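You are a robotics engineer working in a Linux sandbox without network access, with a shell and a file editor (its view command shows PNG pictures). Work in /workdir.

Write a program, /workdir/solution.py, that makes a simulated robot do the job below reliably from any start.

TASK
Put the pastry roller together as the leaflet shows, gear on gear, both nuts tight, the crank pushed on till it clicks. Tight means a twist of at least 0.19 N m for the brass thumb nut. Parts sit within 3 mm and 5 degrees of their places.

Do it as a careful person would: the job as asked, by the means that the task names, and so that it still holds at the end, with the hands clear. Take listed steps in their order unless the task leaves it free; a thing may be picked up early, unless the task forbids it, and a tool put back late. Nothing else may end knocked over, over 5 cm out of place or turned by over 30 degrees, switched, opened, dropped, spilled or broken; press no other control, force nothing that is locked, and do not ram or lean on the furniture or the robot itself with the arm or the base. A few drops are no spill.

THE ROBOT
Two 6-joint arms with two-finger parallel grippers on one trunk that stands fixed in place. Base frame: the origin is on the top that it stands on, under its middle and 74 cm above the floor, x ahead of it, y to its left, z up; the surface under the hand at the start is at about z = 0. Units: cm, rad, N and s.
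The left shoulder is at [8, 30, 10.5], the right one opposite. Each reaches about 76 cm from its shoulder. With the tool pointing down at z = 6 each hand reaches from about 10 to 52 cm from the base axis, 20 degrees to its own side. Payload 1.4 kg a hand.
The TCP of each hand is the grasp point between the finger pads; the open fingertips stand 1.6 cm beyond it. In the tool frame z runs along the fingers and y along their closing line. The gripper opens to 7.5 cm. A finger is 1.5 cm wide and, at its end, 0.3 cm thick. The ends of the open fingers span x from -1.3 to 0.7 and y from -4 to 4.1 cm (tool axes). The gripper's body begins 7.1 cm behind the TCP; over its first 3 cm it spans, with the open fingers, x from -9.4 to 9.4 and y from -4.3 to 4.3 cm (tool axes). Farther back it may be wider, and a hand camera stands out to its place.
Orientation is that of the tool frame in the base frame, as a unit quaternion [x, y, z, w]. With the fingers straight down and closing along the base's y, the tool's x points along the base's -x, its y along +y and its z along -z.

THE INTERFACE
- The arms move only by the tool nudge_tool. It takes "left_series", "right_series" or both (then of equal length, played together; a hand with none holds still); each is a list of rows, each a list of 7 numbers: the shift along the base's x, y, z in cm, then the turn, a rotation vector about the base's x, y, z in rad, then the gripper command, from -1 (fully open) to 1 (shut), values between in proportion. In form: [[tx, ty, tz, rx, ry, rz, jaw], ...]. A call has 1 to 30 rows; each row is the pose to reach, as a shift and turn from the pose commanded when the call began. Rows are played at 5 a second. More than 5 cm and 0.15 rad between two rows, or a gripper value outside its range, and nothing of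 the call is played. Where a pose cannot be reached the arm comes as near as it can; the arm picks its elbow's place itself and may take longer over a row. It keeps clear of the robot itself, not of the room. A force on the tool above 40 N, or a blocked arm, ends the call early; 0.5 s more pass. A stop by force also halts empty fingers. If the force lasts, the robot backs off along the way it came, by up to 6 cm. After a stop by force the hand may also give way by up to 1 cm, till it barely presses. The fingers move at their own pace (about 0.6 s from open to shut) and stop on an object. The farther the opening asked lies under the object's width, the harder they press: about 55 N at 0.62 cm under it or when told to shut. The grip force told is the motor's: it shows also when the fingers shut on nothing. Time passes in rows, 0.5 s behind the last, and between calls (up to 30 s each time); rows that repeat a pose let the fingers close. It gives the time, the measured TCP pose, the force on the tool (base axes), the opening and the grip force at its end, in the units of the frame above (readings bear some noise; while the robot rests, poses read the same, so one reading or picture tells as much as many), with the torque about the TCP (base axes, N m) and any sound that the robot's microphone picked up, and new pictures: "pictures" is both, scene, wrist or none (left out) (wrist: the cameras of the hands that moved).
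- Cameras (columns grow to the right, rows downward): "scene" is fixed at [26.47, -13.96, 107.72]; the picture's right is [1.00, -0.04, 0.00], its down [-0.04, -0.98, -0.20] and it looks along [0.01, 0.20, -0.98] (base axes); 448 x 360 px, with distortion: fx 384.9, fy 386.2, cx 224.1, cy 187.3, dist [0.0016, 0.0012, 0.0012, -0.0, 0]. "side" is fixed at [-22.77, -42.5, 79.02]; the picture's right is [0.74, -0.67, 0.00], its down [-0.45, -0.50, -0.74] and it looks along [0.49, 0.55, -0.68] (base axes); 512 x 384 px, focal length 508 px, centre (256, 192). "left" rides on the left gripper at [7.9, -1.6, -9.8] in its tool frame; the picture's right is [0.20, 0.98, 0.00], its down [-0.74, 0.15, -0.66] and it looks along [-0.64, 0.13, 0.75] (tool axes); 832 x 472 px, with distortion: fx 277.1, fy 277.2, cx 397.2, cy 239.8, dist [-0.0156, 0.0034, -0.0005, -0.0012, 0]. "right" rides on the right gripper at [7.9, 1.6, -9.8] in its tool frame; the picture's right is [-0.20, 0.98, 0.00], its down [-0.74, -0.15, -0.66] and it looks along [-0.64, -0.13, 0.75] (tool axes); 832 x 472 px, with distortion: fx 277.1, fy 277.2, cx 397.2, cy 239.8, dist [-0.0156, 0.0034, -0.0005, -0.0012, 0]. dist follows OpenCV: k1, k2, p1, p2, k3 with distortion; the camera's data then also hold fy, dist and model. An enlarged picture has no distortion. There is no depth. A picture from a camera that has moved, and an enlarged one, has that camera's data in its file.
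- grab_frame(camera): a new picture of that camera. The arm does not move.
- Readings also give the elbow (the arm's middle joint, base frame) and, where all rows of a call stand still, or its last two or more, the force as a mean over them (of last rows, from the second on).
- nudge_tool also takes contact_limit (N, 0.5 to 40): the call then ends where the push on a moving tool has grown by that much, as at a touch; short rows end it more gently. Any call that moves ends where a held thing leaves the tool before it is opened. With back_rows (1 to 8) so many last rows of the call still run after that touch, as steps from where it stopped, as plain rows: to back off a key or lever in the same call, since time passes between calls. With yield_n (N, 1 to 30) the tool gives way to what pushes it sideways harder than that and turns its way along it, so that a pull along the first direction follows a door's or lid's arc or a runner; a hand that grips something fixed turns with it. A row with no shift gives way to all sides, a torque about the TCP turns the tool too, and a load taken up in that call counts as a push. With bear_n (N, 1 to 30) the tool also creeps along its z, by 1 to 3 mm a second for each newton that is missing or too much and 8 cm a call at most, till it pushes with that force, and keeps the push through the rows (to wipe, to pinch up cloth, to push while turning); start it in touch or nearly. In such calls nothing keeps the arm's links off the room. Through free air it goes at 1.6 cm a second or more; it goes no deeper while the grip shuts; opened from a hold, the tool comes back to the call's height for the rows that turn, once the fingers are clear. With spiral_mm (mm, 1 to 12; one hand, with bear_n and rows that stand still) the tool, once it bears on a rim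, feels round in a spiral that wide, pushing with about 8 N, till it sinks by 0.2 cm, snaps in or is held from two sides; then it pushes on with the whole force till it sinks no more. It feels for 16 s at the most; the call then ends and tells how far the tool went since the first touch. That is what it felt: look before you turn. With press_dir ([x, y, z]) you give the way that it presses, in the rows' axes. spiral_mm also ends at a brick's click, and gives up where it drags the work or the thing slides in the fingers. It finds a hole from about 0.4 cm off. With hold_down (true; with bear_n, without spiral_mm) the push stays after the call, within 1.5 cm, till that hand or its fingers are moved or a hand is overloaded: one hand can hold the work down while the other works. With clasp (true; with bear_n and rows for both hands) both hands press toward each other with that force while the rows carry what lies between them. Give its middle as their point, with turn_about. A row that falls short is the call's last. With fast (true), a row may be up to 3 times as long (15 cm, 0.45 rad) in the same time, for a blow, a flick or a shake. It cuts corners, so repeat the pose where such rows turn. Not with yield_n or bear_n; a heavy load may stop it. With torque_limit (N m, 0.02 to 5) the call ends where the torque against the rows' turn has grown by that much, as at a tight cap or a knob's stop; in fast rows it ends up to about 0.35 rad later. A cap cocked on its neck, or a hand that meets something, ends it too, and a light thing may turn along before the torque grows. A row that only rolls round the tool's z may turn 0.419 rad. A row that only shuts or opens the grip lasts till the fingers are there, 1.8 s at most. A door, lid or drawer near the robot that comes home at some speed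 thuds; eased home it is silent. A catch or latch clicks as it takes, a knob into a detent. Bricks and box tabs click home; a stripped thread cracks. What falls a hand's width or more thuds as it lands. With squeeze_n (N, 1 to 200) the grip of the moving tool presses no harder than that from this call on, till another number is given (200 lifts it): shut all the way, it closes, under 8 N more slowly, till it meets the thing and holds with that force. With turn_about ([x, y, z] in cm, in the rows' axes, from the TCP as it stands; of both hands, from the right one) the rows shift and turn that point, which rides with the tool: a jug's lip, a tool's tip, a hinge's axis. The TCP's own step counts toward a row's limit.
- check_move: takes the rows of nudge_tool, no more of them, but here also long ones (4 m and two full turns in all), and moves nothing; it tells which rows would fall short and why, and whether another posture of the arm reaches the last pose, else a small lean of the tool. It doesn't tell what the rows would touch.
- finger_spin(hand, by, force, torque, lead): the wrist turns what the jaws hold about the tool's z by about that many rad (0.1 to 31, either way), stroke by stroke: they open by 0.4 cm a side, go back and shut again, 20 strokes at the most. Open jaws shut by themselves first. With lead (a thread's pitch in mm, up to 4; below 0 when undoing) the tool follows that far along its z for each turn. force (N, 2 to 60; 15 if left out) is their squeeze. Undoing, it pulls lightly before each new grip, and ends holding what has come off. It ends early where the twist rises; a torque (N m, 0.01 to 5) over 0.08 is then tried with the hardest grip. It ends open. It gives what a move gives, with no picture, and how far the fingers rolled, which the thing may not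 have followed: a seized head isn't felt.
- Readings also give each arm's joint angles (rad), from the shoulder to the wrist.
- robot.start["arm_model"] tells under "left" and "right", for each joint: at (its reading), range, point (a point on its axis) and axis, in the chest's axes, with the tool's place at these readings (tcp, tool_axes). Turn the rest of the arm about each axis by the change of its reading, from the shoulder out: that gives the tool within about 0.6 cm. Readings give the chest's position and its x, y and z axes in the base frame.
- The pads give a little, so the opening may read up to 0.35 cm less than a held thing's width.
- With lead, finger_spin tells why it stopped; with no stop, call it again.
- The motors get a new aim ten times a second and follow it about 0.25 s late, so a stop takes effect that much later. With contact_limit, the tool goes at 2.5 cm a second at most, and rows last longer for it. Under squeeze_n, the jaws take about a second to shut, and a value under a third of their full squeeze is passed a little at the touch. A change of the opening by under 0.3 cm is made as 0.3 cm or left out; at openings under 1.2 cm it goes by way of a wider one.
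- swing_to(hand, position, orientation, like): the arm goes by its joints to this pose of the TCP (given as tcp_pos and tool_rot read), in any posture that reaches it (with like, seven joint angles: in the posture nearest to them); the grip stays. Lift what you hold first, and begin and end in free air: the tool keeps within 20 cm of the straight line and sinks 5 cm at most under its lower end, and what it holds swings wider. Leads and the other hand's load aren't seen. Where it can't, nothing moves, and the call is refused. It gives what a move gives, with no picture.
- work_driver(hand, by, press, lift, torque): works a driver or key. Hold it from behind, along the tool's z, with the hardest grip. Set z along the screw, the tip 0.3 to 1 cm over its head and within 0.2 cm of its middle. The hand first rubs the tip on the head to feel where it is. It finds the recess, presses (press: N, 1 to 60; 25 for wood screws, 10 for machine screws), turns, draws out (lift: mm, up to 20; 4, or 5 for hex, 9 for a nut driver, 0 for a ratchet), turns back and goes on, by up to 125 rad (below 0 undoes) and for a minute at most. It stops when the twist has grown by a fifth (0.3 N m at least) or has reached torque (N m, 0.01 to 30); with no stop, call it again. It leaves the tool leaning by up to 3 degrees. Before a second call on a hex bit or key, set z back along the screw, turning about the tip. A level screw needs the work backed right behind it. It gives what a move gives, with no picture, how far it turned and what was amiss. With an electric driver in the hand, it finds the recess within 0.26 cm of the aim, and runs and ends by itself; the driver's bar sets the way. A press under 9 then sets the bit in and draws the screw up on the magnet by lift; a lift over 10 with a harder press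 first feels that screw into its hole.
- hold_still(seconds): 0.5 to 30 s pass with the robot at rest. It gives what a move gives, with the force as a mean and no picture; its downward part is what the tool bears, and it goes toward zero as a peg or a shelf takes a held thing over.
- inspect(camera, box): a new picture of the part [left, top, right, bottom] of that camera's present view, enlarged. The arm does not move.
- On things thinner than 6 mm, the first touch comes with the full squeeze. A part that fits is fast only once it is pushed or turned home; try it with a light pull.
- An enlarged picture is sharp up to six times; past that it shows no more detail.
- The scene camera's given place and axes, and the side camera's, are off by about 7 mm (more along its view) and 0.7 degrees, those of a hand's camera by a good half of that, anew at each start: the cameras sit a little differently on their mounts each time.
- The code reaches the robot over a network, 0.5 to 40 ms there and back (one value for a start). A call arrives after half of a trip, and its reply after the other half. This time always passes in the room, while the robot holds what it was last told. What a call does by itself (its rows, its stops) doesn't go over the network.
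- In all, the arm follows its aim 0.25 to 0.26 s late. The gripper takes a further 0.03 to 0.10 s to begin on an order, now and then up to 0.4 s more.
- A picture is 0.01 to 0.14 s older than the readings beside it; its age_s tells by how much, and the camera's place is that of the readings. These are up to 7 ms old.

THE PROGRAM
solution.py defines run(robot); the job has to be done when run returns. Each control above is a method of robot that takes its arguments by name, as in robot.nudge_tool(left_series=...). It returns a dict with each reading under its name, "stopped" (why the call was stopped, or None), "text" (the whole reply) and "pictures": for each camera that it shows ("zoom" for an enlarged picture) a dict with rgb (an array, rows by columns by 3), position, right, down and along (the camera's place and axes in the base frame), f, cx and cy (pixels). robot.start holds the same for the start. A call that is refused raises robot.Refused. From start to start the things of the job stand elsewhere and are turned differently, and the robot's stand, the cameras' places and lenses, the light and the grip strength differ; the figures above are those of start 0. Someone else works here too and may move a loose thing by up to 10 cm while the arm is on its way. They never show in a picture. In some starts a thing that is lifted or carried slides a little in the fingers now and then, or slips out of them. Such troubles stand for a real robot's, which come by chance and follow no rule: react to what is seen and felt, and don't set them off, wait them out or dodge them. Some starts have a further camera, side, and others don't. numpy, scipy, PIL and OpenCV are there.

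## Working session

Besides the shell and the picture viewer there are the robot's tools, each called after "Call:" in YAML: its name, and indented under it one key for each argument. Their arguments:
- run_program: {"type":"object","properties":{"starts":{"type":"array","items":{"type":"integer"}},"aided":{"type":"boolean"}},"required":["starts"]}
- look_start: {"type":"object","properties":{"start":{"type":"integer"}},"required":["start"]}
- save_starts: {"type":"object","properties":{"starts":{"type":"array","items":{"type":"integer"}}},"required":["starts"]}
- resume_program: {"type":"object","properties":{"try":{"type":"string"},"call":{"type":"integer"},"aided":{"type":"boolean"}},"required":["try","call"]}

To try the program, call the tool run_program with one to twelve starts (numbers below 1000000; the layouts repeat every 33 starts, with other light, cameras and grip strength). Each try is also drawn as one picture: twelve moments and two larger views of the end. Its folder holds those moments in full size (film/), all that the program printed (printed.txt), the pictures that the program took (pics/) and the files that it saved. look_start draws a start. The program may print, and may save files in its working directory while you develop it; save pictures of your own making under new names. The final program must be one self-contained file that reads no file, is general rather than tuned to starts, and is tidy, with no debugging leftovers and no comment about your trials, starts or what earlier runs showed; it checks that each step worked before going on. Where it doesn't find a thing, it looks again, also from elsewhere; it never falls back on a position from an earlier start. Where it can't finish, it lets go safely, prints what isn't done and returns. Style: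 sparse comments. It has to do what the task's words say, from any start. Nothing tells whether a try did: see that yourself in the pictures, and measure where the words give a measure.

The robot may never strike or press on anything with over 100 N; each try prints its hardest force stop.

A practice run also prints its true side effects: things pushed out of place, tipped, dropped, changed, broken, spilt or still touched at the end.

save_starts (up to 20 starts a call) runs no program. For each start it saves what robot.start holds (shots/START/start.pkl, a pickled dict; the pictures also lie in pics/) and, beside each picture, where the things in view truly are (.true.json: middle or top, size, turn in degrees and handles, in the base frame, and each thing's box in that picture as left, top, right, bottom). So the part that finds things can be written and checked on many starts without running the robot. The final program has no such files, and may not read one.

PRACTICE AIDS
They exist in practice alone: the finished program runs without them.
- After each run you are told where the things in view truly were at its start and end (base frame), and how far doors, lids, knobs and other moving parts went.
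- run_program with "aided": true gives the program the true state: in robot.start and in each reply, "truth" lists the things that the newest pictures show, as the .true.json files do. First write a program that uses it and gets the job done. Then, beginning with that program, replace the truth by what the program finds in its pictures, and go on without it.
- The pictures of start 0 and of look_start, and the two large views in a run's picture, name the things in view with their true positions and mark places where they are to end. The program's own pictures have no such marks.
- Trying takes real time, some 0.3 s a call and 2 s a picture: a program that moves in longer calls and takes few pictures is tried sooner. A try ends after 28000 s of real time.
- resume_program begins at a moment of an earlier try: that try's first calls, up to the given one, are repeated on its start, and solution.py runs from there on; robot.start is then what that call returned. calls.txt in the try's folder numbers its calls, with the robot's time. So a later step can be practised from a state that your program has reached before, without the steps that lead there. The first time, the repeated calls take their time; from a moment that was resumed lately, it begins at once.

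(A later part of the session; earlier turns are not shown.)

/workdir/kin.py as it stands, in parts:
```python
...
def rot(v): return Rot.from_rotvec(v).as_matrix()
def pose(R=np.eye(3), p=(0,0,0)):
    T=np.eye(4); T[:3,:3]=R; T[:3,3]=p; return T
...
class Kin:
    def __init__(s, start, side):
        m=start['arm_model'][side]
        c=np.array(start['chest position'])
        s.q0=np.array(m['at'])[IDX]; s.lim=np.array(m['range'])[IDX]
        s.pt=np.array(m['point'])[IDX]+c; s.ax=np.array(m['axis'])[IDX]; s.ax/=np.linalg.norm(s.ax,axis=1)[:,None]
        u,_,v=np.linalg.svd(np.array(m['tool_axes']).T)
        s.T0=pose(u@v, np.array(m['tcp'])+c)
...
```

View /workdir/tmp/a.png

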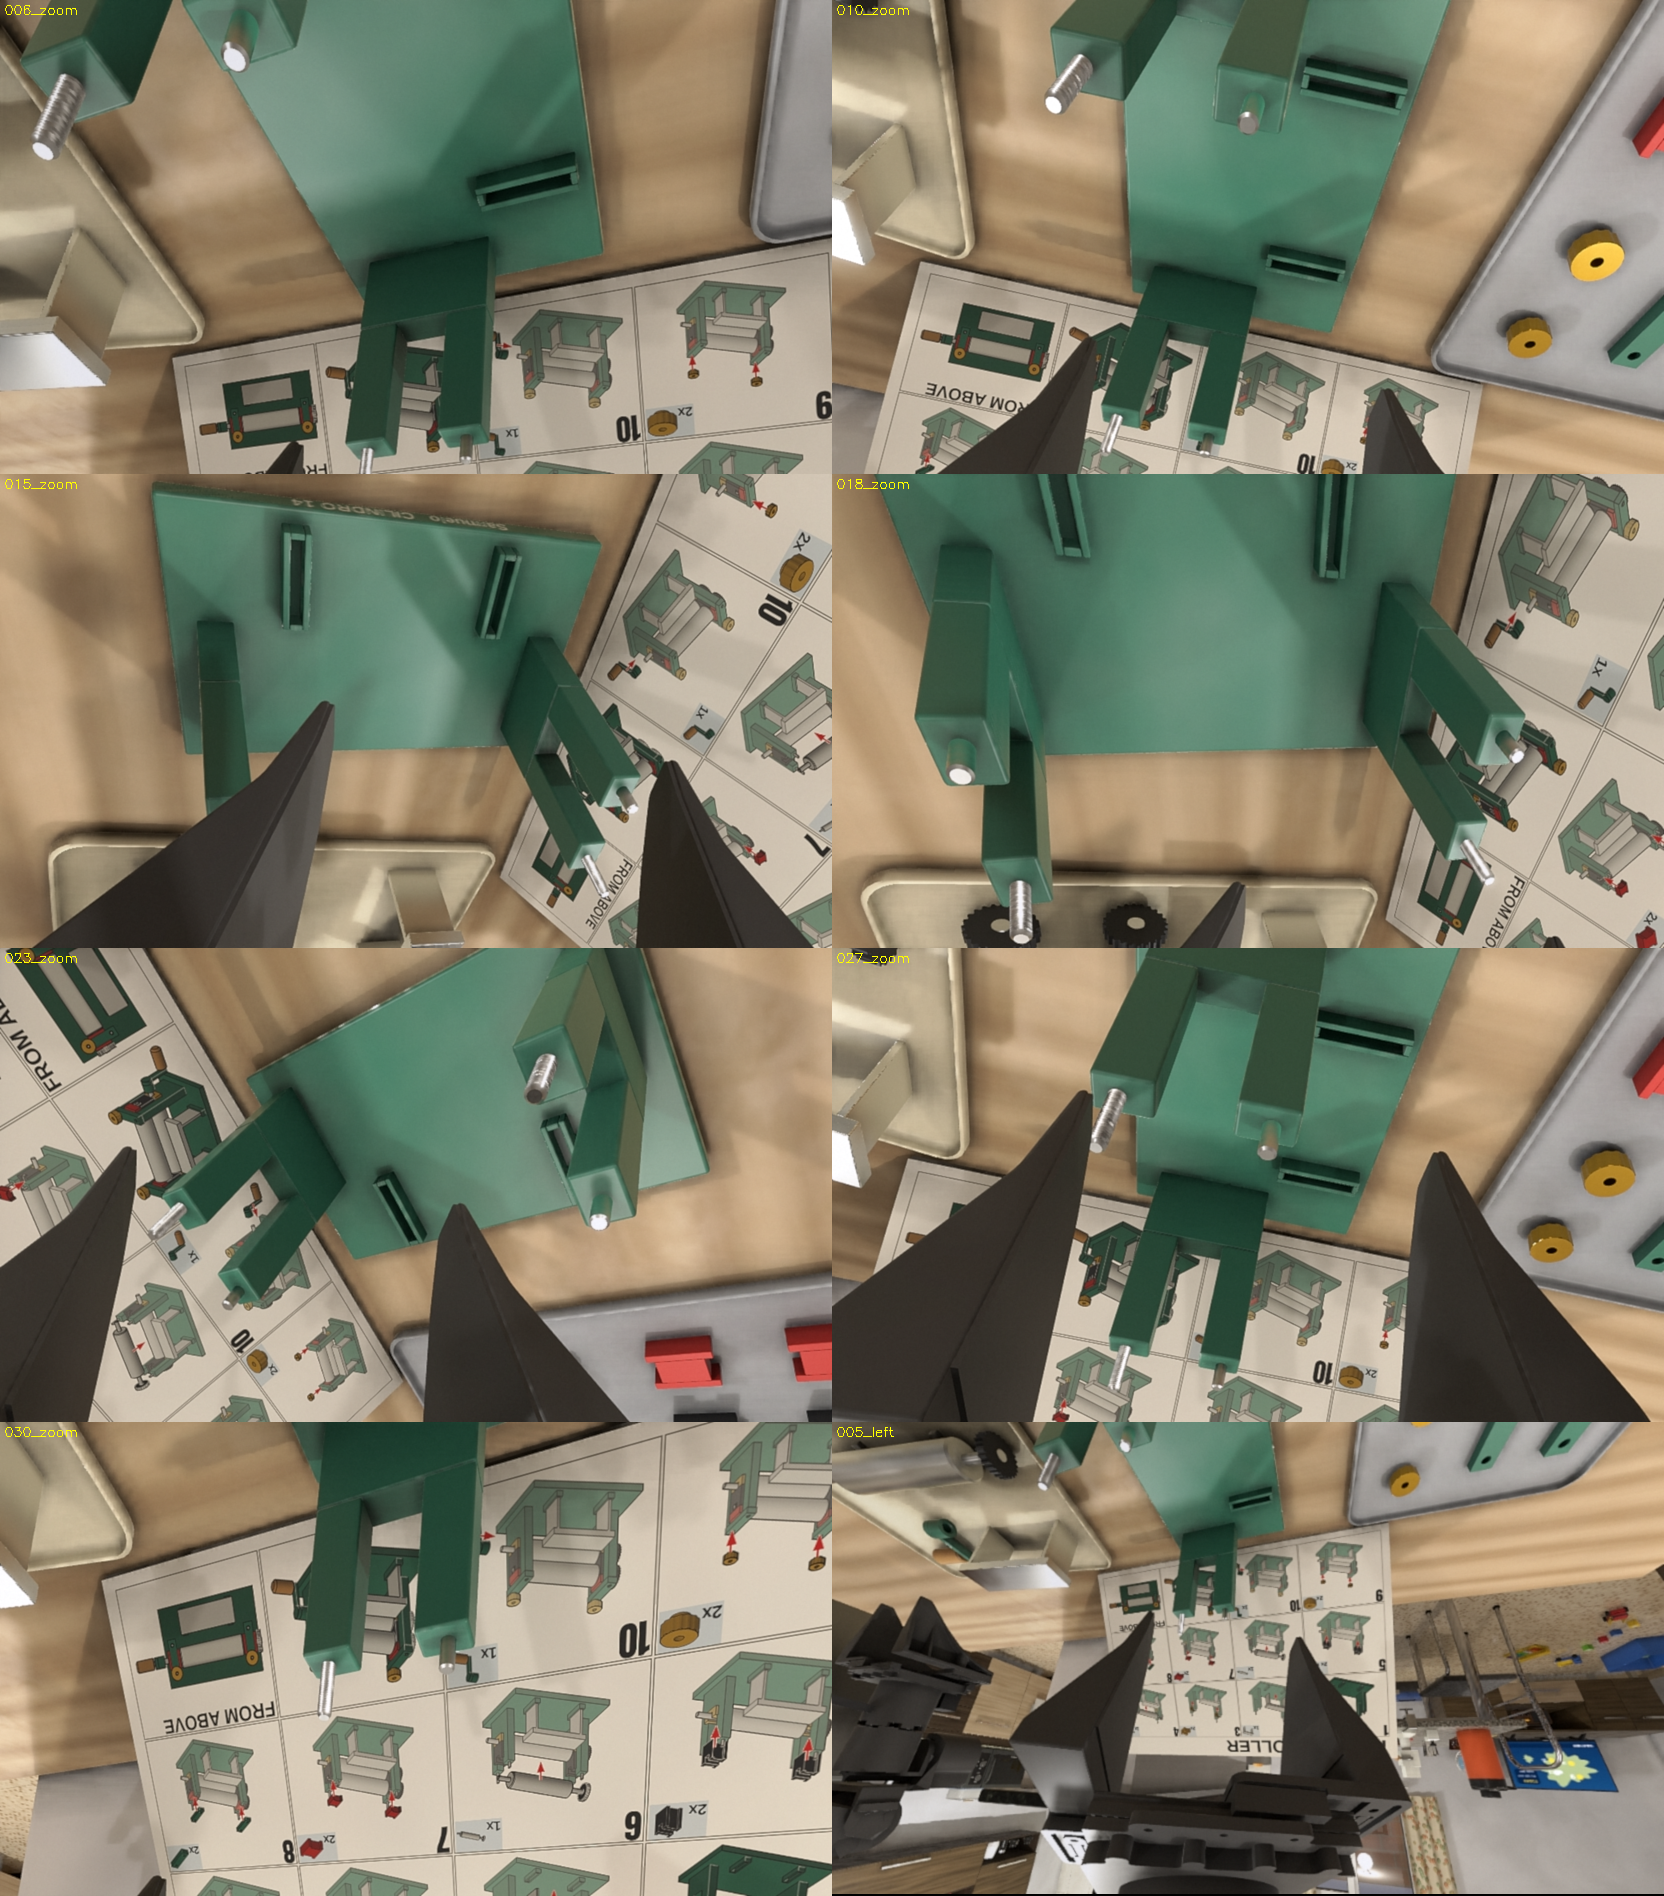

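View /workdir/tmp/b.png

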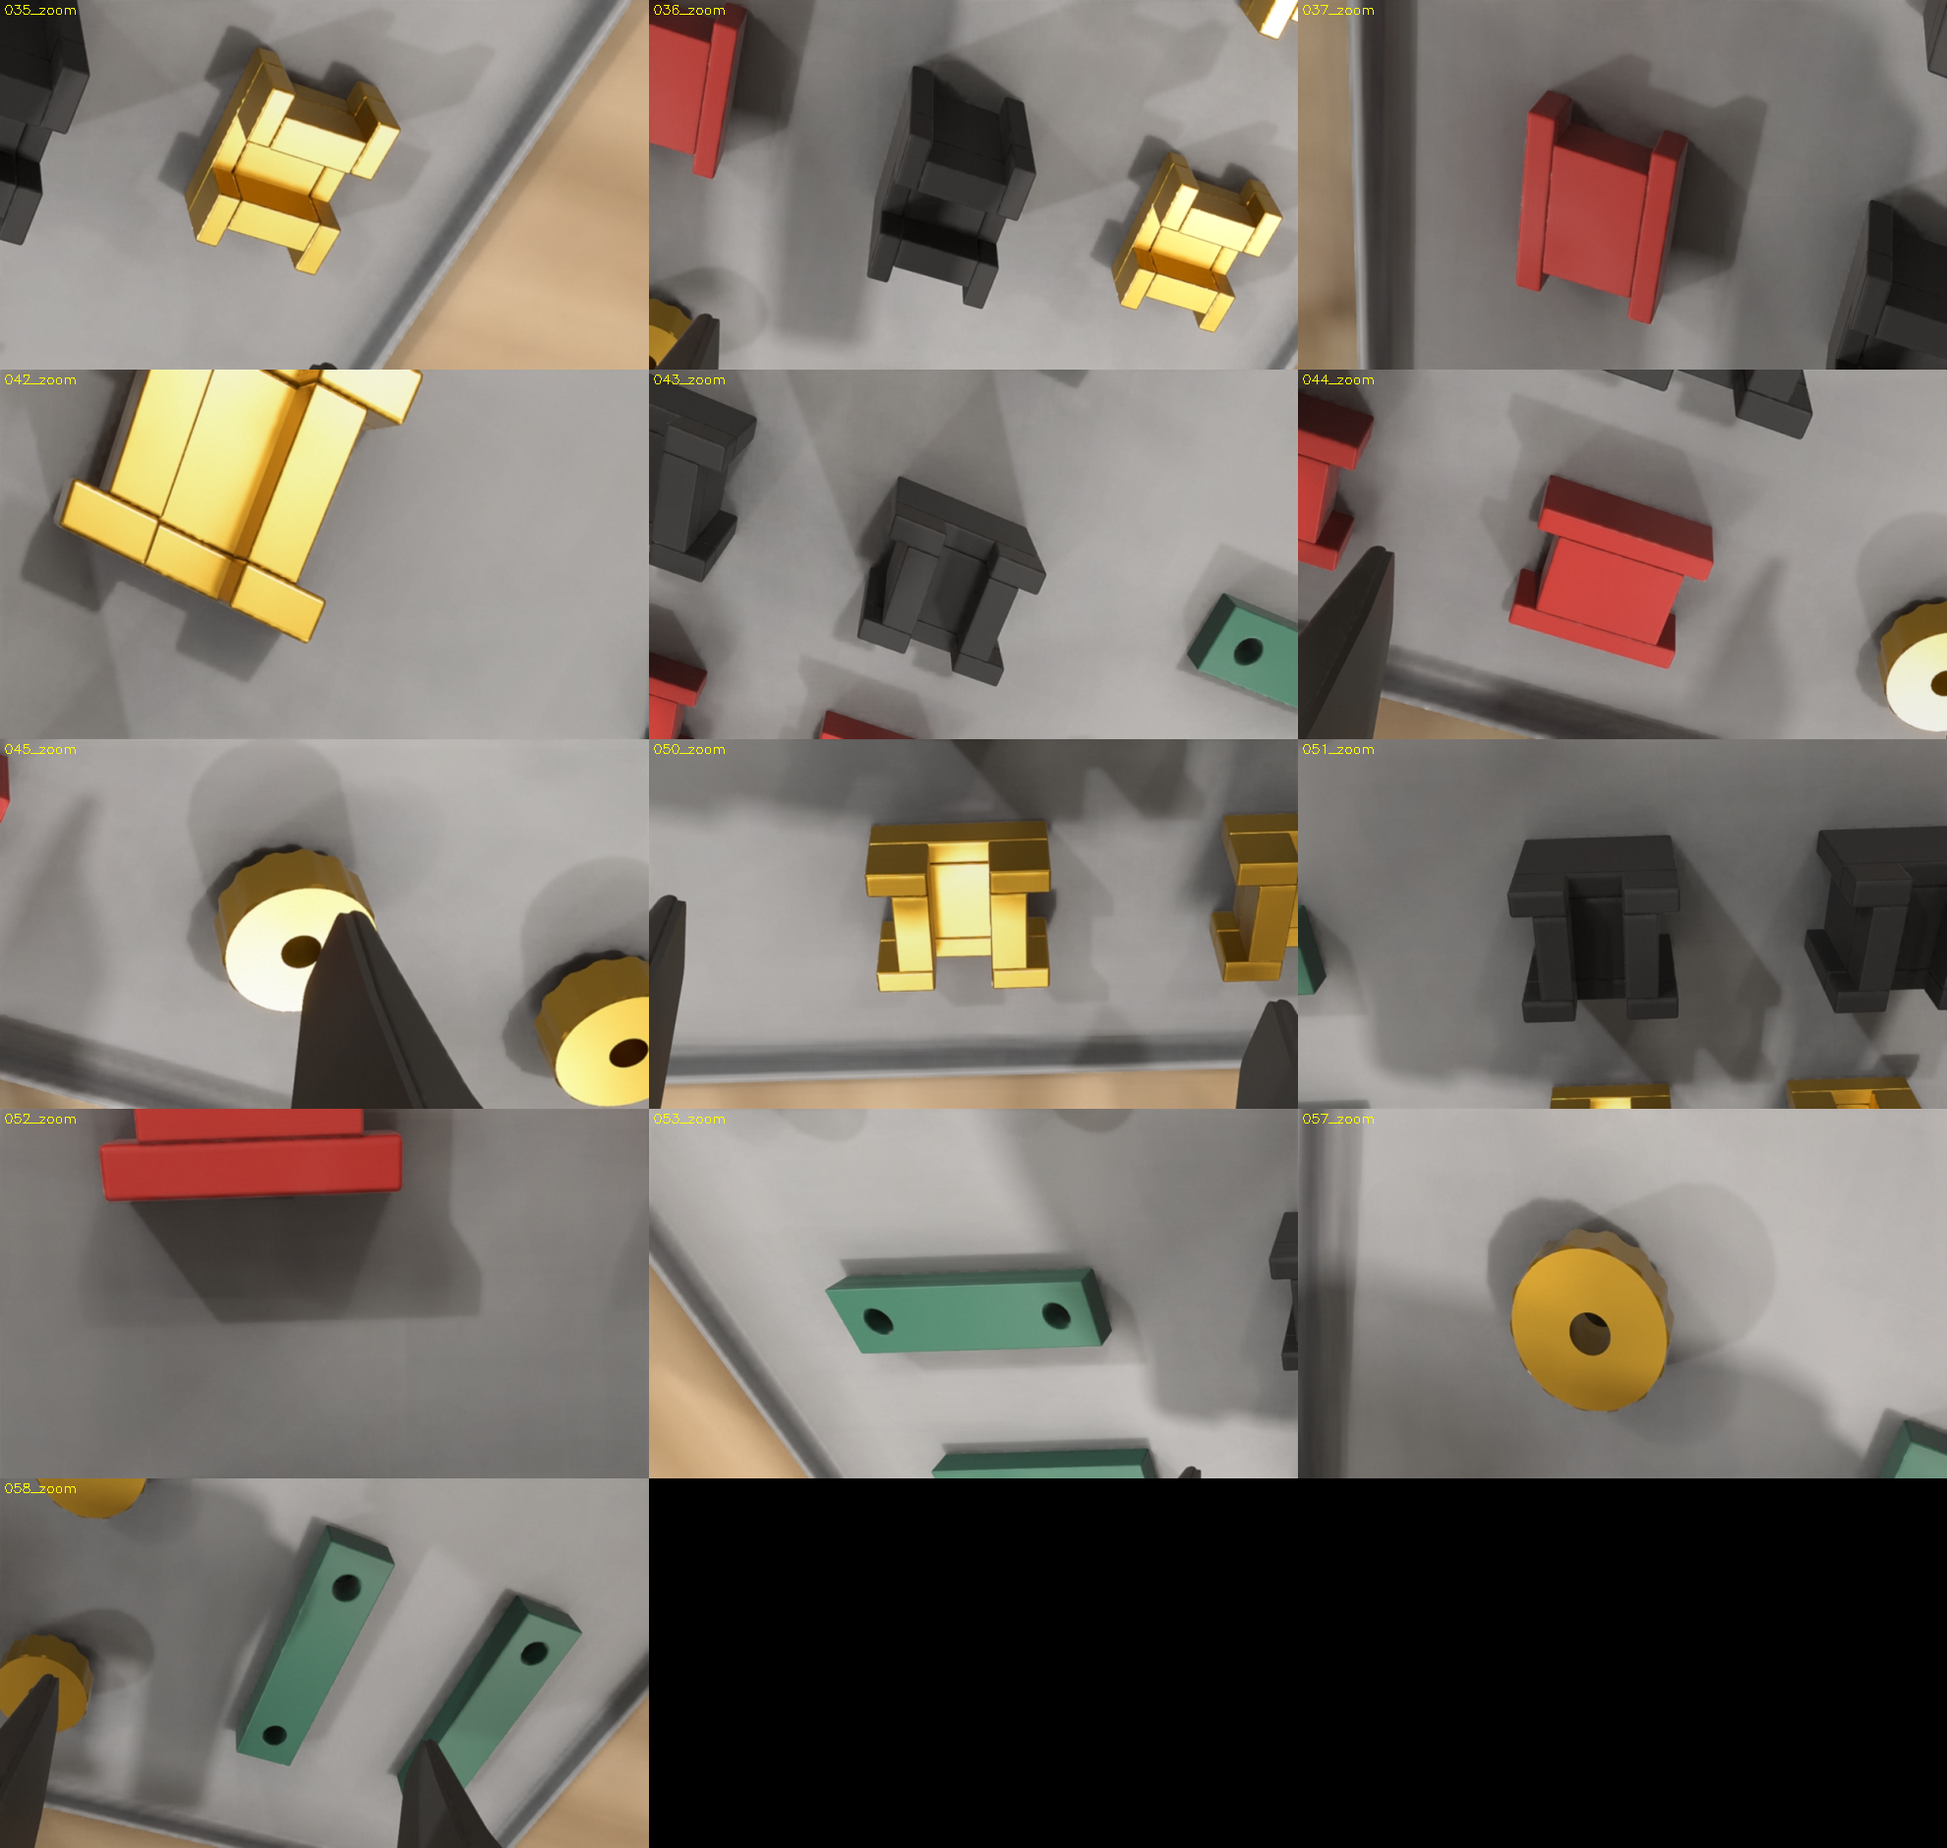

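```bash
cd /workdir; cat > vis0.py <<'E'
import numpy as np, cv2, pickle
from kin import *
np.set_printoptions(precision=3,suppress=True,linewidth=200)
def inv(T): return pose(T[:3,:3].T,-T[:3,:3].T@T[:3,3])
def app(T,P): return P@T[:3,:3].T+T[:3,3]
def campose(p):
    u,_,v=np.linalg.svd(np.array([p['right'],p['down'],p['along']]).T)
    return pose(u@v,p['position'])
def project(p,X):
    z=np.maximum(X[...,2],0.1); x=X[...,0]/z; y=X[...,1]/z
    if 'dist' in p:
        k1,k2,p1,p2,k3=p['dist']; r=np.minimum(x*x+y*y,4); g=1+r*(k1+r*(k2+r*k3))
        x,y=x*g+2*p1*x*y+p2*(r+2*x*x),y*g+p1*(r+2*y*y)+2*p2*x*y
    return np.stack([p['f']*x+p['cx']-.5,p.get('fy',p['f'])*y+p['cy']-.5],-1)
def box(x0,x1,y0,y1,z0,z1): return ('b',np.array([min(x0,x1),min(y0,y1),min(z0,z1)],float),np.array([max(x0,x1),max(y0,y1),max(z0,z1)],float))
def cyl(ax,c,r,a,b): return ('c',ax,np.array(c,float),r,min(a,b),max(a,b))
def inside(pr,P,e=0):
    if pr[0]=='b': return np.all((P>pr[1]-e)&(P<pr[2]+e),-1)
    _,ax,c,r,a,b=pr; o=[i for i in range(3) if i!=ax]
    return (P[...,ax]>a-e)&(P[...,ax]<b+e)&(np.linalg.norm(P[...,o]-c,axis=-1)<r+e)
def hits(pr,O,P,e=0.02):
    Dv=P-O; Dv=np.where(np.abs(Dv)<1e-9,1e-9,Dv)
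    if pr[0]=='b':
        t0=(pr[1]+e-O)/Dv;t1=(pr[2]-e-O)/Dv
        lo=np.minimum(t0,t1).max(1);hi=np.maximum(t0,t1).min(1)
    else:
        _,ax,c,r,a,b=pr; o=[i for i in range(3) if i!=ax]
        t0=(a+e-O[ax])/Dv[:,ax];t1=(b-e-O[ax])/Dv[:,ax]
        m=O[o]-c;d=Dv[:,o];A=(d*d).sum(1);B=d@m;disc=B*B-A*(m@m-(r-e)**2)
        s=np.sqrt(np.maximum(disc,0))
        lo=np.maximum(np.minimum(t0,t1),(-B-s)/A);hi=np.where(disc>0,np.minimum(np.maximum(t0,t1),(-B+s)/A),-1)
    return (lo<hi)&(lo<1)&(hi>0)
def edges(prims,O,step,counts=None):
    Ps=[];Ts=[];Us=[];Vs=[];cs=[];K=[];E=np.eye(3);it=iter(counts) if counts else None
    def n_of(L):
        n=next(it) if it else max(2,int(L/step)); cs.append(n); return n
    for pr in prims:
        if pr[0]=='b':
            lo,hi=pr[1],pr[2]
            for a in range(3):
                b,c=(a+1)%3,(a+2)%3
                for u in(lo[b],hi[b]):
                    for v in(lo[c],hi[c]):
                        n=n_of(hi[a]-lo[a]);P=np.zeros((n,3));P[:,a]=lo[a]+(np.arange(n)+.5)/n*(hi[a]-lo[a]);P[:,b]=u;P[:,c]=v
                        Ps.append(P);Ts.append(np.tile(E[a],(n,1)));Us.append(np.tile(E[b],(n,1)));Vs.append(np.tile(E[c],(n,1)));K+=[0]*n
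        else:
            _,ax,c,r,a,b=pr; o=[i for i in range(3) if i!=ax];C=np.zeros(3);C[o]=c
            for h in(a,b):
                n=n_of(2*np.pi*r*1.5);t=(np.arange(n)+.5)/n*2*np.pi;U=np.cos(t)[:,None]*E[o[0]]+np.sin(t)[:,None]*E[o[1]]
                Ps.append(C+h*E[ax]+abs(r)*U);Ts.append(np.cross(E[ax],U));Us.append(U);Vs.append(np.tile(E[ax],(n,1)));K+=[0]*n
            m=O[o]-c;t0=np.arctan2(m[1],m[0]);dt=np.arccos(min(1,r/np.linalg.norm(m)))
            for t in(t0-dt,t0+dt):
                n=n_of(b-a);U=np.cos(t)*E[o[0]]+np.sin(t)*E[o[1]]
                Ps.append(C+r*U+(a+(np.arange(n)+.5)/n*(b-a))[:,None]*E[ax]);Ts.append(np.tile(E[ax],(n,1)));Us.append(np.tile(U,(n,1)));Vs.append(np.zeros((n,3)));K+=[1]*n
    return np.vstack(Ps),np.vstack(Ts),np.vstack(Us),np.vstack(Vs),np.array(K),cs
def visible(prims,O,step,holes=0):
    P,T,U,V,K,cs=edges(prims,O,step)
    solid=prims[:len(prims)-holes]
    cnt=0
    for a in(-1,1):
        for b in(-1,1):
            Q=P+0.015*(a*U+b*V)
            cnt=cnt+(np.any([inside(pr,Q) for pr in solid],0)&~np.any([inside(pr,Q) for pr in prims[len(solid):]]+[np.zeros(len(Q),bool)],0))
    ok=np.where(K==1,cnt==2,cnt%2==1)
    for pr in solid: ok&=~hits(pr,O,P)
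    return P,T,ok,cs
def measure(p,img,X,Tn,rng):
    uv=project(p,X);t=project(p,X+0.01*Tn)-uv;t/=np.linalg.norm(t,axis=1)[:,None]+1e-9;n=np.stack([-t[:,1],t[:,0]],1)
    s=np.arange(-rng-1,rng+1.01,0.5)
    G=(uv[:,None,None]+s[None,:,None,None]*n[:,None,None]+np.array([-2,-1,0,1,2.])[None,None,:,None]*t[:,None,None]).astype(np.float32)
    S=cv2.remap(img,G[...,0].reshape(len(uv),-1),G[...,1].reshape(len(uv),-1),cv2.INTER_LINEAR,borderMode=cv2.BORDER_REPLICATE).reshape(len(uv),len(s),5,-1).mean(2)
    g=np.linalg.norm(S[:,4:]-S[:,:-4],axis=-1);s=s[2:-2]
    pk=(g[:,1:-1]>=g[:,:-2])&(g[:,1:-1]>g[:,2:])
    sc=np.where(pk,np.sqrt(np.minimum(g[:,1:-1],0.6))*np.exp(-0.5*(s[1:-1]/(0.7*rng))**2),0)
    i=sc.argmax(1)+1;r=np.arange(len(uv));a,b,c=g[r,i-1],g[r,i],g[r,i+1]
    d=s[i]+0.5*0.5*(a-c)/np.minimum(a-2*b+c,-1e-6)
    H,W=img.shape[:2]
    ins=(uv[:,0]>3)&(uv[:,0]<W-4)&(uv[:,1]>3)&(uv[:,1]<H-4)&(X[:,2]>1)
    return uv+d[:,None]*n,n,np.where(ins&(sc.max(1)>0),np.clip((b-0.03)/0.15,0,1),0),ins
def prep(p): return cv2.GaussianBlur(np.log(p['rgb'].astype(np.float32)+25),(0,0),0.7)
def draw(p,prims,T,step=0.08,holes=0,k=2,col=(255,0,255),im=None):
    if im is None: im=cv2.resize(p['rgb'],None,fx=k,fy=k,interpolation=cv2.INTER_CUBIC)
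    P,_,ok,_=visible(prims,inv(T)[:3,3],step,holes)
    for u,v in (project(p,app(T,P[ok]))+.5)*k-.5:
        if 0<=u<im.shape[1]-1 and 0<=v<im.shape[0]-1: im[int(u+.5),int(v+.5)]=col
    return im
def step6(T,d,c=np.zeros(3)):
    return T@pose(np.eye(3),c)@pose(rot(d[3:]),d[:3])@pose(np.eye(3),-c)
def bundle(views,model,par,free,rngs,step=0.3,holes=0,c=np.zeros(3),show=True):
    # views: list of dict(pics=[...],T=cam<-obj)
    for rng in rngs:
        rows=[];res=[];ws=[];prims=model(par)
        for vi,v in enumerate(views):
            T=v['T'];O=inv(T)[:3,3];P,Tn,ok,cs=visible(prims,O,step,holes)
            dP=[(edges(model({**par,k:par[k]+1e-3}),O,step,cs)[0]-P)[ok]/1e-3 for k in free]
            P=P[ok];Tn=Tn[ok]
            for p in v['pics']:
                if 'img' not in p: p['img']=prep(p)
                q,n,w,_=measure(p,p['img'],app(T,P),Tn@T[:3,:3].T,rng)
                if 'mask' in v: w=w*v['mask'](p,q,n)
                f=lambda T,P:((project(p,app(T,P))-q)*n).sum(1)
                r0=f(T,P);J=np.zeros((len(P),6*len(views)+len(free)))
                for j in range(6): J[:,6*vi+j]=(f(step6(T,np.eye(6)[j]*1e-4,c),P)-r0)/1e-4
                for j,d in enumerate(dP): J[:,6*len(views)+j]=(f(T,P+1e-3*d)-r0)/1e-3
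                rows.append(J[w>0]);res.append(r0[w>0]);ws.append(w[w>0])
        J=np.vstack(rows);r=np.concatenate(res);w0=np.concatenate(ws);x=np.zeros(J.shape[1])
        lam=np.r_[np.tile([1,1,1,100,100,100],len(views)),np.full(len(free),20.)]*rng*rng*0.3
        for it in range(8):
            e=r+J@x;sg=max(0.5,rng*(0.6 if it<3 else 0.25));w=w0/(1+(e/sg)**2)**2
            x=-np.linalg.solve((J.T*w)@J+np.diag(lam),(J.T*w)@r)
        for vi,v in enumerate(views): v['T']=step6(v['T'],x[6*vi:6*vi+6],c)
        for j,k in enumerate(free): par[k]+=x[6*len(views)+j]
    if show: print('n',len(r),'med',np.median(np.abs(r)),{k:round(float(par[k]),3) for k in free})
def silhouette(p,prims,T,k=1.):
    H,W=p['rgb'].shape[:2];m=np.zeros((int(H*k),int(W*k)),np.uint8)
    for pr in prims:
        if pr[0]=='b': V=np.array([[pr[1+i][0],pr[1+j][1],pr[1+l][2]] for i in(0,1) for j in(0,1) for l in(0,1)])
        else:
            _,ax,c,r,a,b=pr;o=[i for i in range(3) if i!=ax];t=np.arange(16)*np.pi/8;V=np.zeros((32,3));V[:,o]=np.tile(c+r*np.c_[np.cos(t),np.sin(t)],(2,1));V[:16,ax]=a;V[16:,ax]=b
        cv2.fillConvexPoly(m,cv2.convexHull((project(p,app(T,V))*k*16).astype(np.int32)),1,shift=4)
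    return m
E
cat > m_frame.py <<'E'
from vis0 import *
from scipy.optimize import minimize
d=pickle.load(open('runs/005_start0/data.pkl','rb'))
def model(p):
    g=type('o',(),p);L=[box(-10.5,10.5,-7,7,0,g.hb)]
    for s in(-1,1):
        x0,x1=s*g.xi,s*g.xo
        L+=[box(x0,x1,g.y0,g.y3,g.hb,g.zs),box(x0,x1,g.y0,g.y1,g.zs,g.zt),box(x0,x1,g.y2,g.y3,g.zs,g.zt)]
        L+=[cyl(2,[s*(g.xi+g.xo)/2,g.yp],g.rp,g.zt,g.zp),cyl(2,[s*(g.xi+g.xo)/2,g.ys],g.rs,g.zt,15.6)]
        L+=[box(s*(g.sx-g.so),s*(g.sx-g.si),g.sy-g.lo,g.sy+g.lo,g.hb,g.sz),box(s*(g.sx+g.so),s*(g.sx+g.si),g.sy-g.lo,g.sy+g.lo,g.hb,g.sz)]
        L+=[box(s*(g.sx-g.si),s*(g.sx+g.si),g.sy-g.lo,g.sy-g.li,g.hb,g.sz),box(s*(g.sx-g.si),s*(g.sx+g.si),g.sy+g.lo,g.sy+g.li,g.hb,g.sz)]
    return L
par=dict(hb=1.2,xi=7.7,xo=9.5,y0=-2,y1=0.3,y2=2.7,y3=5,zs=5.4,zt=13.2,yp=-0.85,ys=3.85,rp=0.3,rs=0.3,zp=14.1,sx=4.8,so=0.55,si=0.25,sy=-4.2,lo=2.1,li=1.8,sz=2.0)
W=pose(rot([0,0,np.radians(-179)]),[37.4,11.5,0])
if __name__=='__main__':
  views=[];ims=[]
  for i in range(6):
    ps=[p for p in d['pics'] if p['tag']==f'frame{i}'];p=ps[0]
    T=inv(campose(p))@W
    rgb=p['rgb'].astype(float);m=((rgb[...,1]-rgb[...,0])/(rgb.sum(2)+30)>0.04).astype(np.float32);m=cv2.resize(m,None,fx=.5,fy=.5,interpolation=cv2.INTER_AREA)
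    def cost(x):
        s=silhouette(p,model(par),pose(rot(x[:3]*.02),x[3:]*.3)@T,.5);return -(s*(2*m-.8)).sum()
    x=minimize(cost,np.zeros(6),method='Powell',options=dict(xtol=.05,ftol=1e-3)).x
    T=pose(rot(x[:3]*.02),x[3:]*.3)@T;print(x*[1.15,1.15,1.15,.3,.3,.3])
    views.append(dict(pics=ps,T=T));ims.append(draw(ps[1],model(par),T,k=1,step=.04))
  pickle.dump(views,open('tmp/views.pkl','wb'))
  cv2.imwrite('tmp/a.png',np.vstack([np.hstack(ims[k:k+2]) for k in(0,2,4)])[...,::-1])
E
python3 m_frame.py
```

```text
[ 1.384 -2.379 -1.679  0.382 -0.111  0.801]Traceback (most recent call last):
  File "/workdir/m_frame.py", line 25, in <module>
    views.append(dict(pics=ps,T=T));ims.append(draw(ps[1],model(par),T,k=1,step=.04))
                                               ~~~~^^^^^^^^^^^^^^^^^^^^^^^^^^^^^^^^^
  File "/workdir/vis0.py", line 85, in draw
    if 0<=u<im.shape[1]-1 and 0<=v<im.shape[0]-1: im[int(u+.5),int(v+.5)]=col
                                                  ~~^^^^^^^^^^^^^^^^^^^^^
IndexError: index 594 is out of bounds for axis 0 with size 474
```

View /workdir/tmp/a.png

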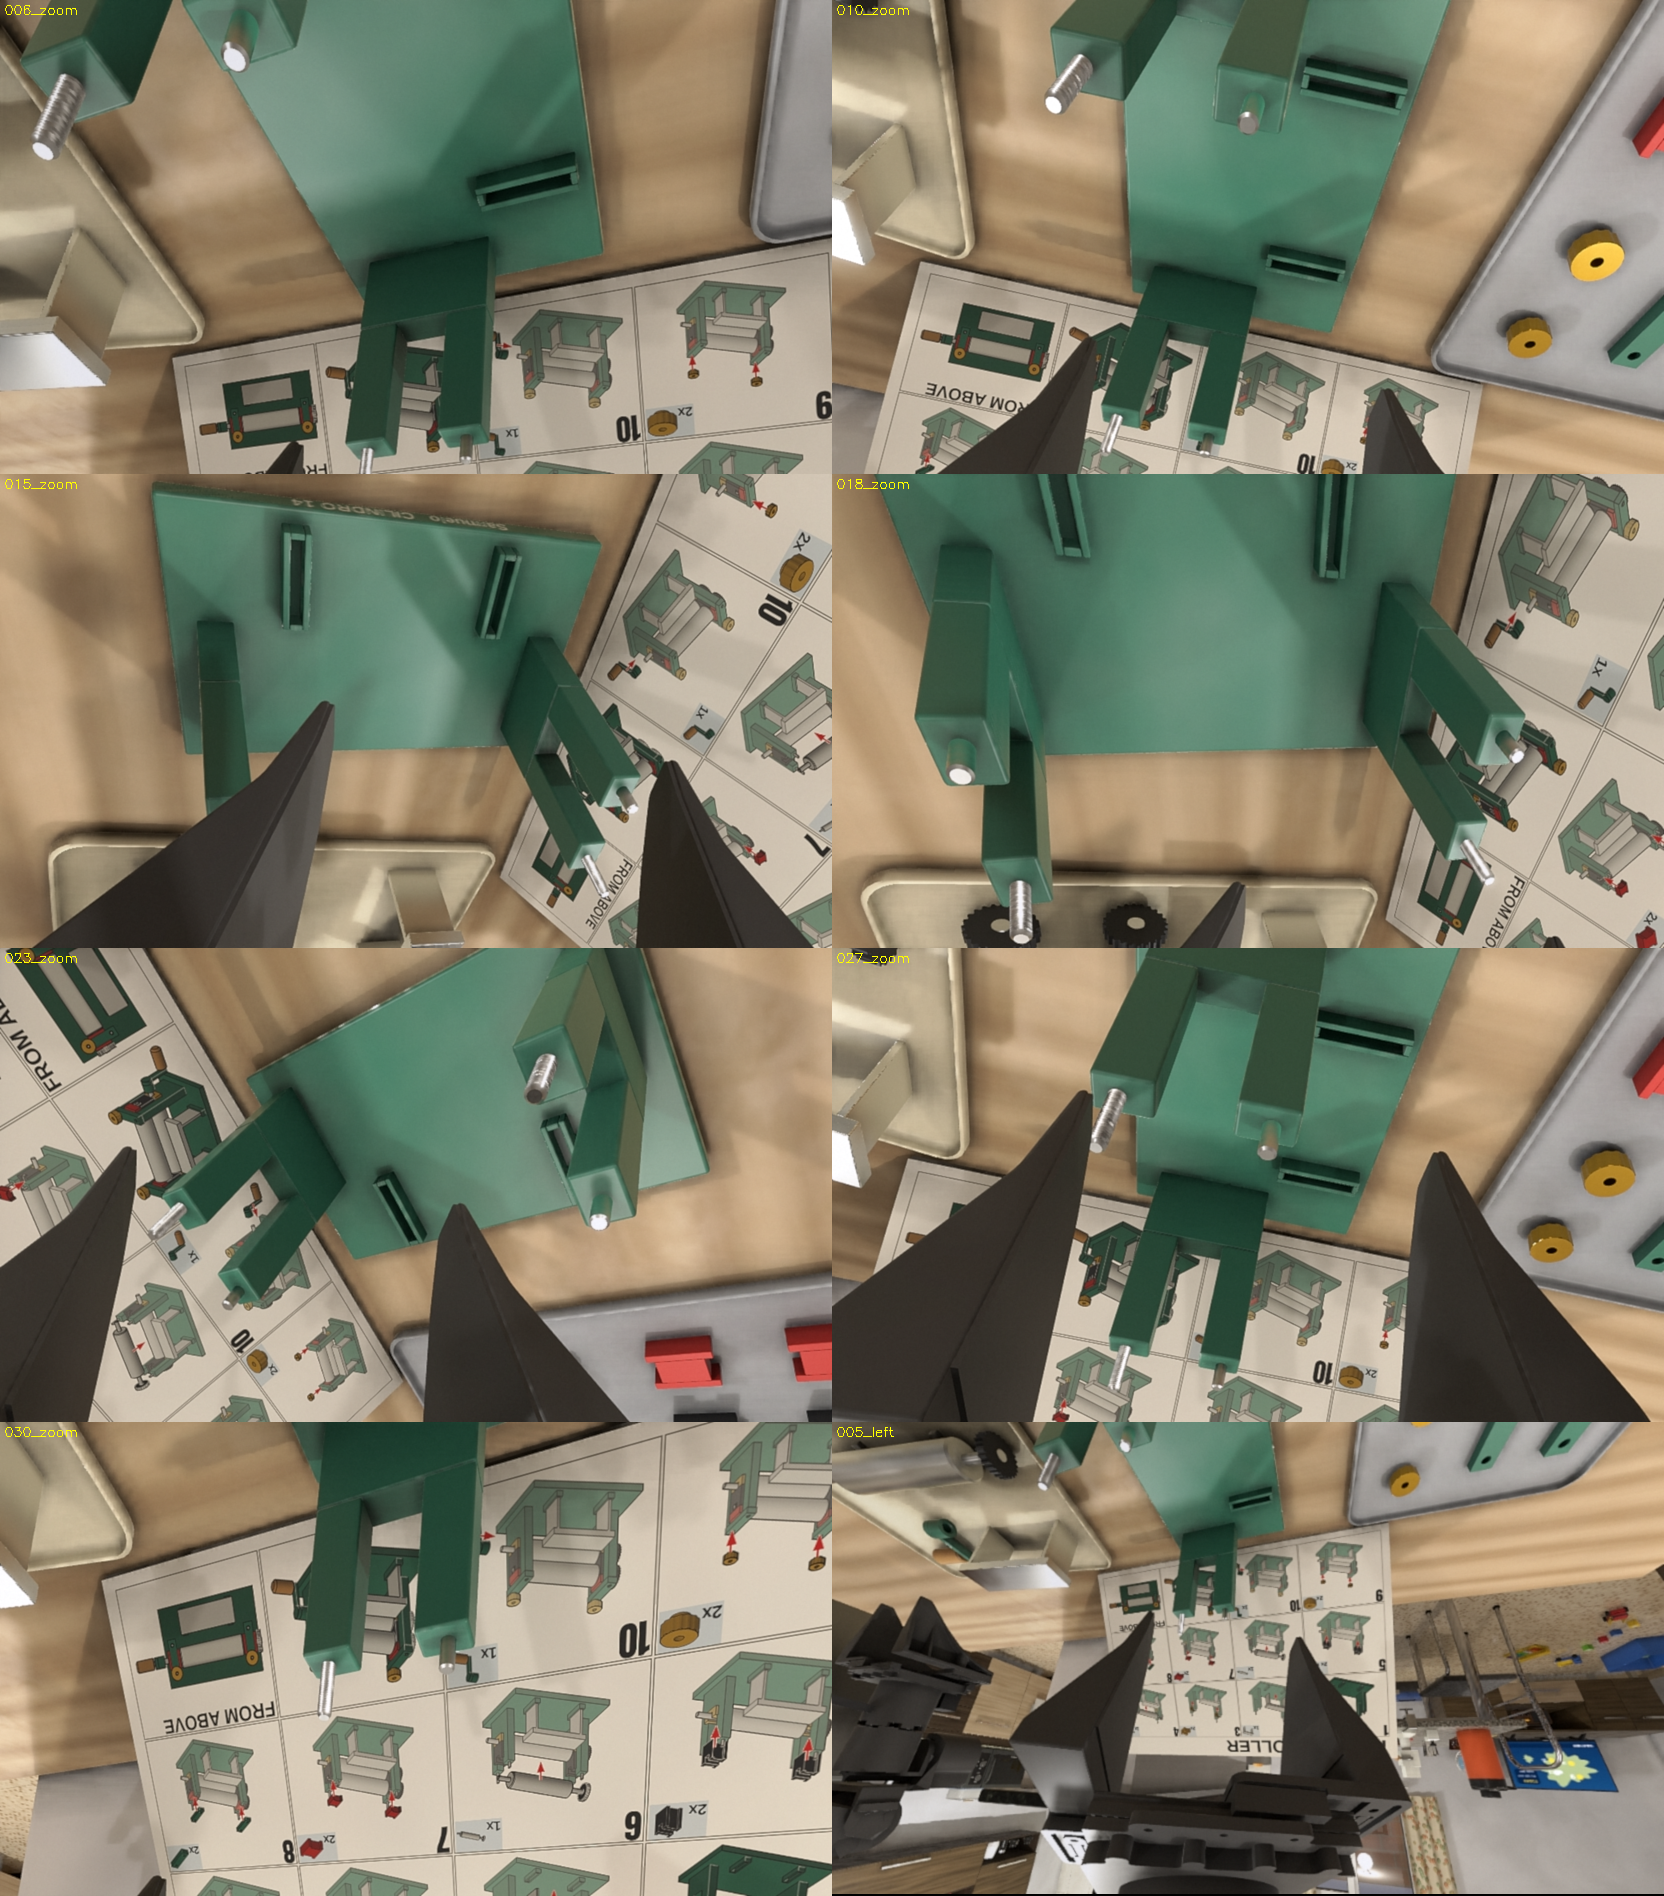

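```bash
cd /workdir; sed -i 's/0<=v<im.shape\[0\]-1: im\[int(u+.5),int(v+.5)\]/0<=v<im.shape[0]-1: im[int(v+.5),int(u+.5)]/' vis0.py; python3 m_frame.py && python3 -c "
import cv2;a=cv2.imread('tmp/a.png');cv2.imwrite('tmp/a.png',a[474:])"
```

```text
[ 1.384 -2.379 -1.679  0.382 -0.111  0.801]
[ 2.493 -1.7   -0.943  0.288 -0.023  1.353]
[ 1.978 -1.444 -2.783  0.537  0.95   2.378]
[-1.383 -3.67  -2.388  0.82  -1.063  2.107]
[ 1.109  0.893 -0.758  0.099 -0.597  1.359]
[ 1.64  -0.536 -1.775  0.094 -0.062  1.253]
```

View /workdir/tmp/a.png

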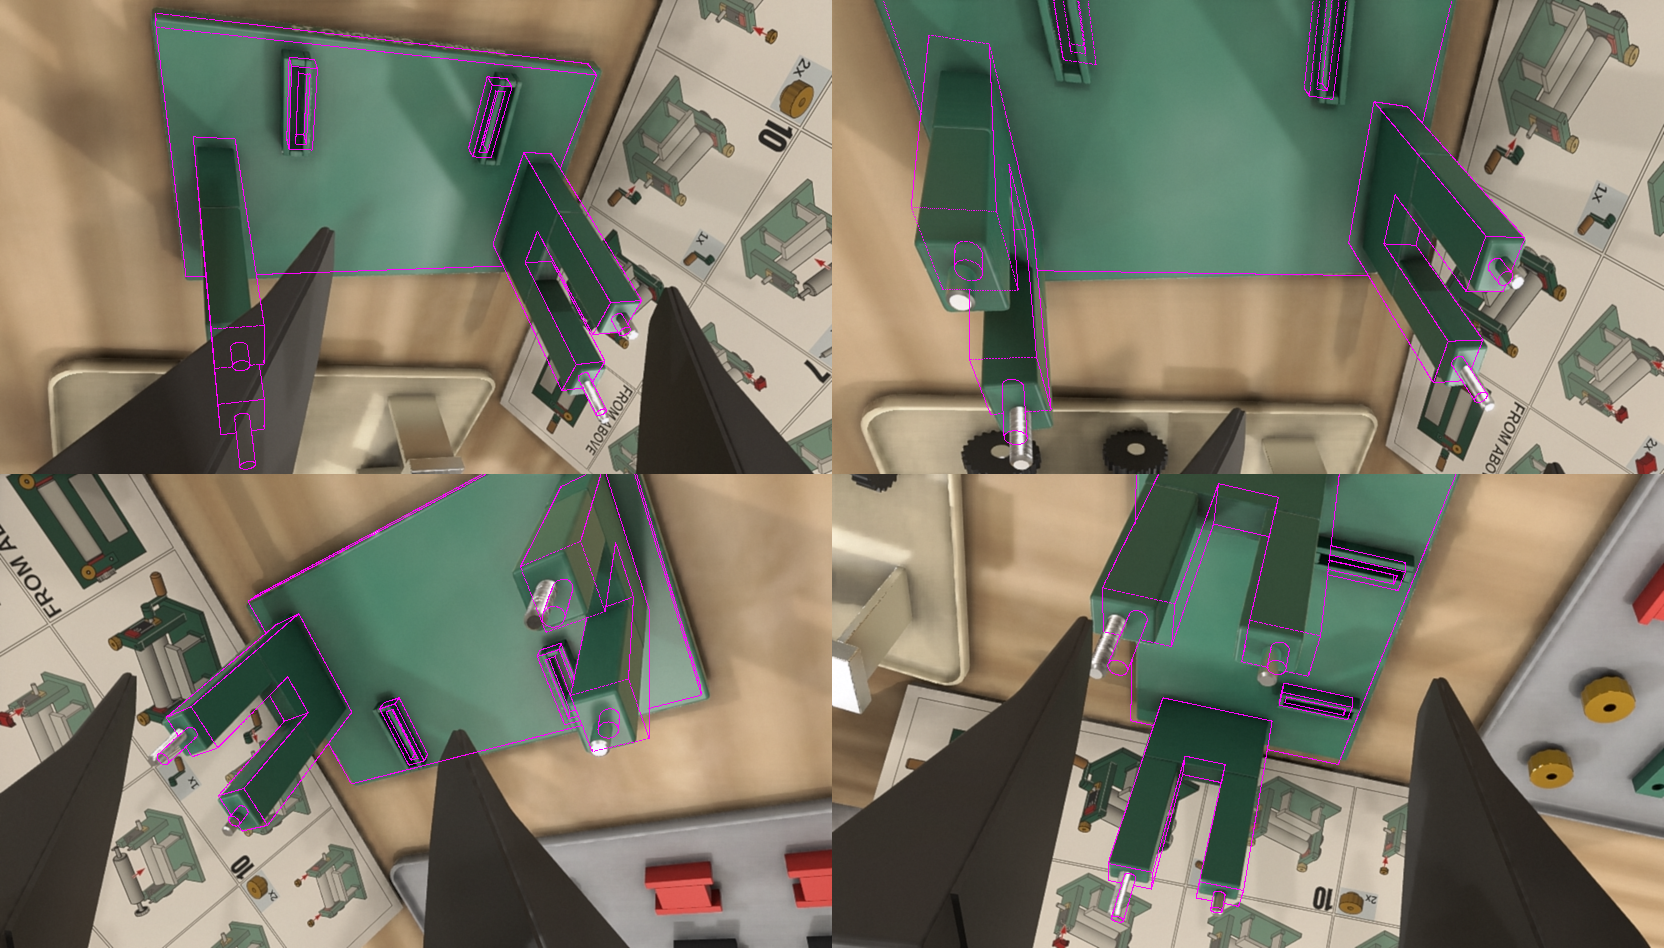

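```bash
cd /workdir; cat > m_frame2.py <<'E'
from m_frame import *
from scipy.optimize import least_squares
views=pickle.load(open('tmp/views.pkl','rb'))
obs={0:[('sn',42,151),('pn',234,57),('pf',465,456),('b--',603,251),('c_xi_y0_f',489,238)],
1:[('sn',1053-832,103),('pn',1247-832,123),('pf',1207-832,451),('sf',1107-832,452),('b--',1332-832,331),('b-+',1133-832,291)],
2:[('b+-0',154,9),('b--',600,71),('b++',186,279),('pf',632,333),('sf',604,421)],
3:[('pn',128,300),('sn',189,464),('pf',685,282),('sf',658,406),('t_xo_y0',84,242),('t_xi_y0',159,241),('t_xi_y1',177,310),('t_xo_y1',99,311),('c_xi_y0_f',1382-832,584-474)],
4:[('sn',535,1095-948),('pn',599,1222-948),('pf',228,1304-948),('sf',157,1230-948),('b+-',708,1171-948),('b--',356,1258-948),('b-+',248,1079-948),('c_xi_y0_f',345,1183-948)],
5:[('sn',1098-832,1147-948),('pn',1267-832,1153-948),('pf',1218-832,1383-948),('sf',1116-832,1384-948),('b--',1347-832,1233-948),('b-+',1137-832,1193-948),('c_xi_y0_f',1267-832,1193-948)]}
def pt(n,g):
    xc=(g['xi']+g['xo'])/2
    if n in('sn','sf'): return [xc if n=='sn' else -xc,g['ys'],15.6]
    if n in('pn','pf'): return [xc if n=='pn' else -xc,g['yp'],g['zp']]
    if n[0]=='b': return [10.5*int(n[1]+'1'),7*int(n[2]+'1'),0 if len(n)>3 else g['hb']]
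    if n[0]=='t': _,a,b=n.split('_'); return [g[a],g[b],g['zt']]
    return [-g['xi'],g['y0'],g['hb']]
free=['xi','xo','ys','yp','zp','y0','y1','zt']
def f(x):
    g={**par,**dict(zip(free,x[36:]))}
    return np.concatenate([(project(v['pics'][1],app(step6(v['T'],x[6*i:6*i+6]),np.array([pt(o[0],g) for o in obs[i]])))-np.array([o[1:] for o in obs[i]])).ravel() for i,v in enumerate(views)])
s=least_squares(f,np.r_[np.zeros(36),[par[k] for k in free]],loss='soft_l1');x=s.x
par.update(zip(free,x[36:]));print(par,np.abs(s.fun).mean())
for i,v in enumerate(views): v['T']=step6(v['T'],x[6*i:6*i+6])
yc=(par['yp']+par['ys'])/2;par['y3']=2*yc-par['y0'];par['y2']=2*yc-par['y1']
bundle(views,model,par,list(par),[6,6,5,4,4,3,3,2,2,2])
pickle.dump((views,par),open('tmp/views2.pkl','wb'))
ims=[draw(v['pics'][1],model(par),v['T'],k=1,step=.1) for v in views]
cv2.imwrite('tmp/a.png',np.vstack([np.hstack(ims[k:k+2]) for k in(2,4)])[...,::-1])
for v in views:
    C=campose(v['pics'][0]);Tr=W@inv(v['T']);print(Tr[:3,3]-C[:3,3],np.degrees(Rot.from_matrix(Tr[:3,:3]@C[:3,:3].T).as_rotvec()))
E
python3 m_frame2.py
```

```text
{'hb': 1.2, 'xi': np.float64(7.903183156536352), 'xo': np.float64(9.453681197283744), 'y0': np.float64(-1.3737526145501482), 'y1': np.float64(0.6818178997420743), 'y2': 2.7, 'y3': 5, 'zs': 5.4, 'zt': np.float64(12.932411614708313), 'yp': np.float64(-0.6173008528254262), 'ys': np.float64(4.513858919159034), 'rp': 0.3, 'rs': 0.3, 'zp': np.float64(14.37746946389174), 'sx': 4.8, 'so': 0.55, 'si': 0.25, 'sy': -4.2, 'lo': 2.1, 'li': 1.8, 'sz': 2.0} 1.1208593420393178
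n 9853 med 0.3356539268421869 {'hb': 1.301, 'xi': 7.814, 'xo': 9.369, 'y0': -1.363, 'y1': 0.671, 'y2': 3.431, 'y3': 5.413, 'zs': 5.972, 'zt': 13.067, 'yp': -0.507, 'ys': 4.572, 'rp': 0.278, 'rs': 0.242, 'zp': 14.363, 'sx': 4.903, 'so': 0.443, 'si': 0.147, 'sy': -4.175, 'lo': 2.203, 'li': 1.917, 'sz': 2.277}
[-1.098  0.383  0.481] [ 2.569 -2.168 -1.121]
[-1.218 -0.042  0.27 ] [ 2.675 -2.455 -1.397]
[-0.635  0.447  1.108] [ 1.931 -2.131 -1.518]
[-0.491  0.54   1.183] [ 2.027 -2.339 -1.138]
[-1.329 -0.914  0.128] [ 2.883 -2.462 -1.056]
[-1.315 -0.078  0.159] [ 2.188 -2.896 -1.587]
```

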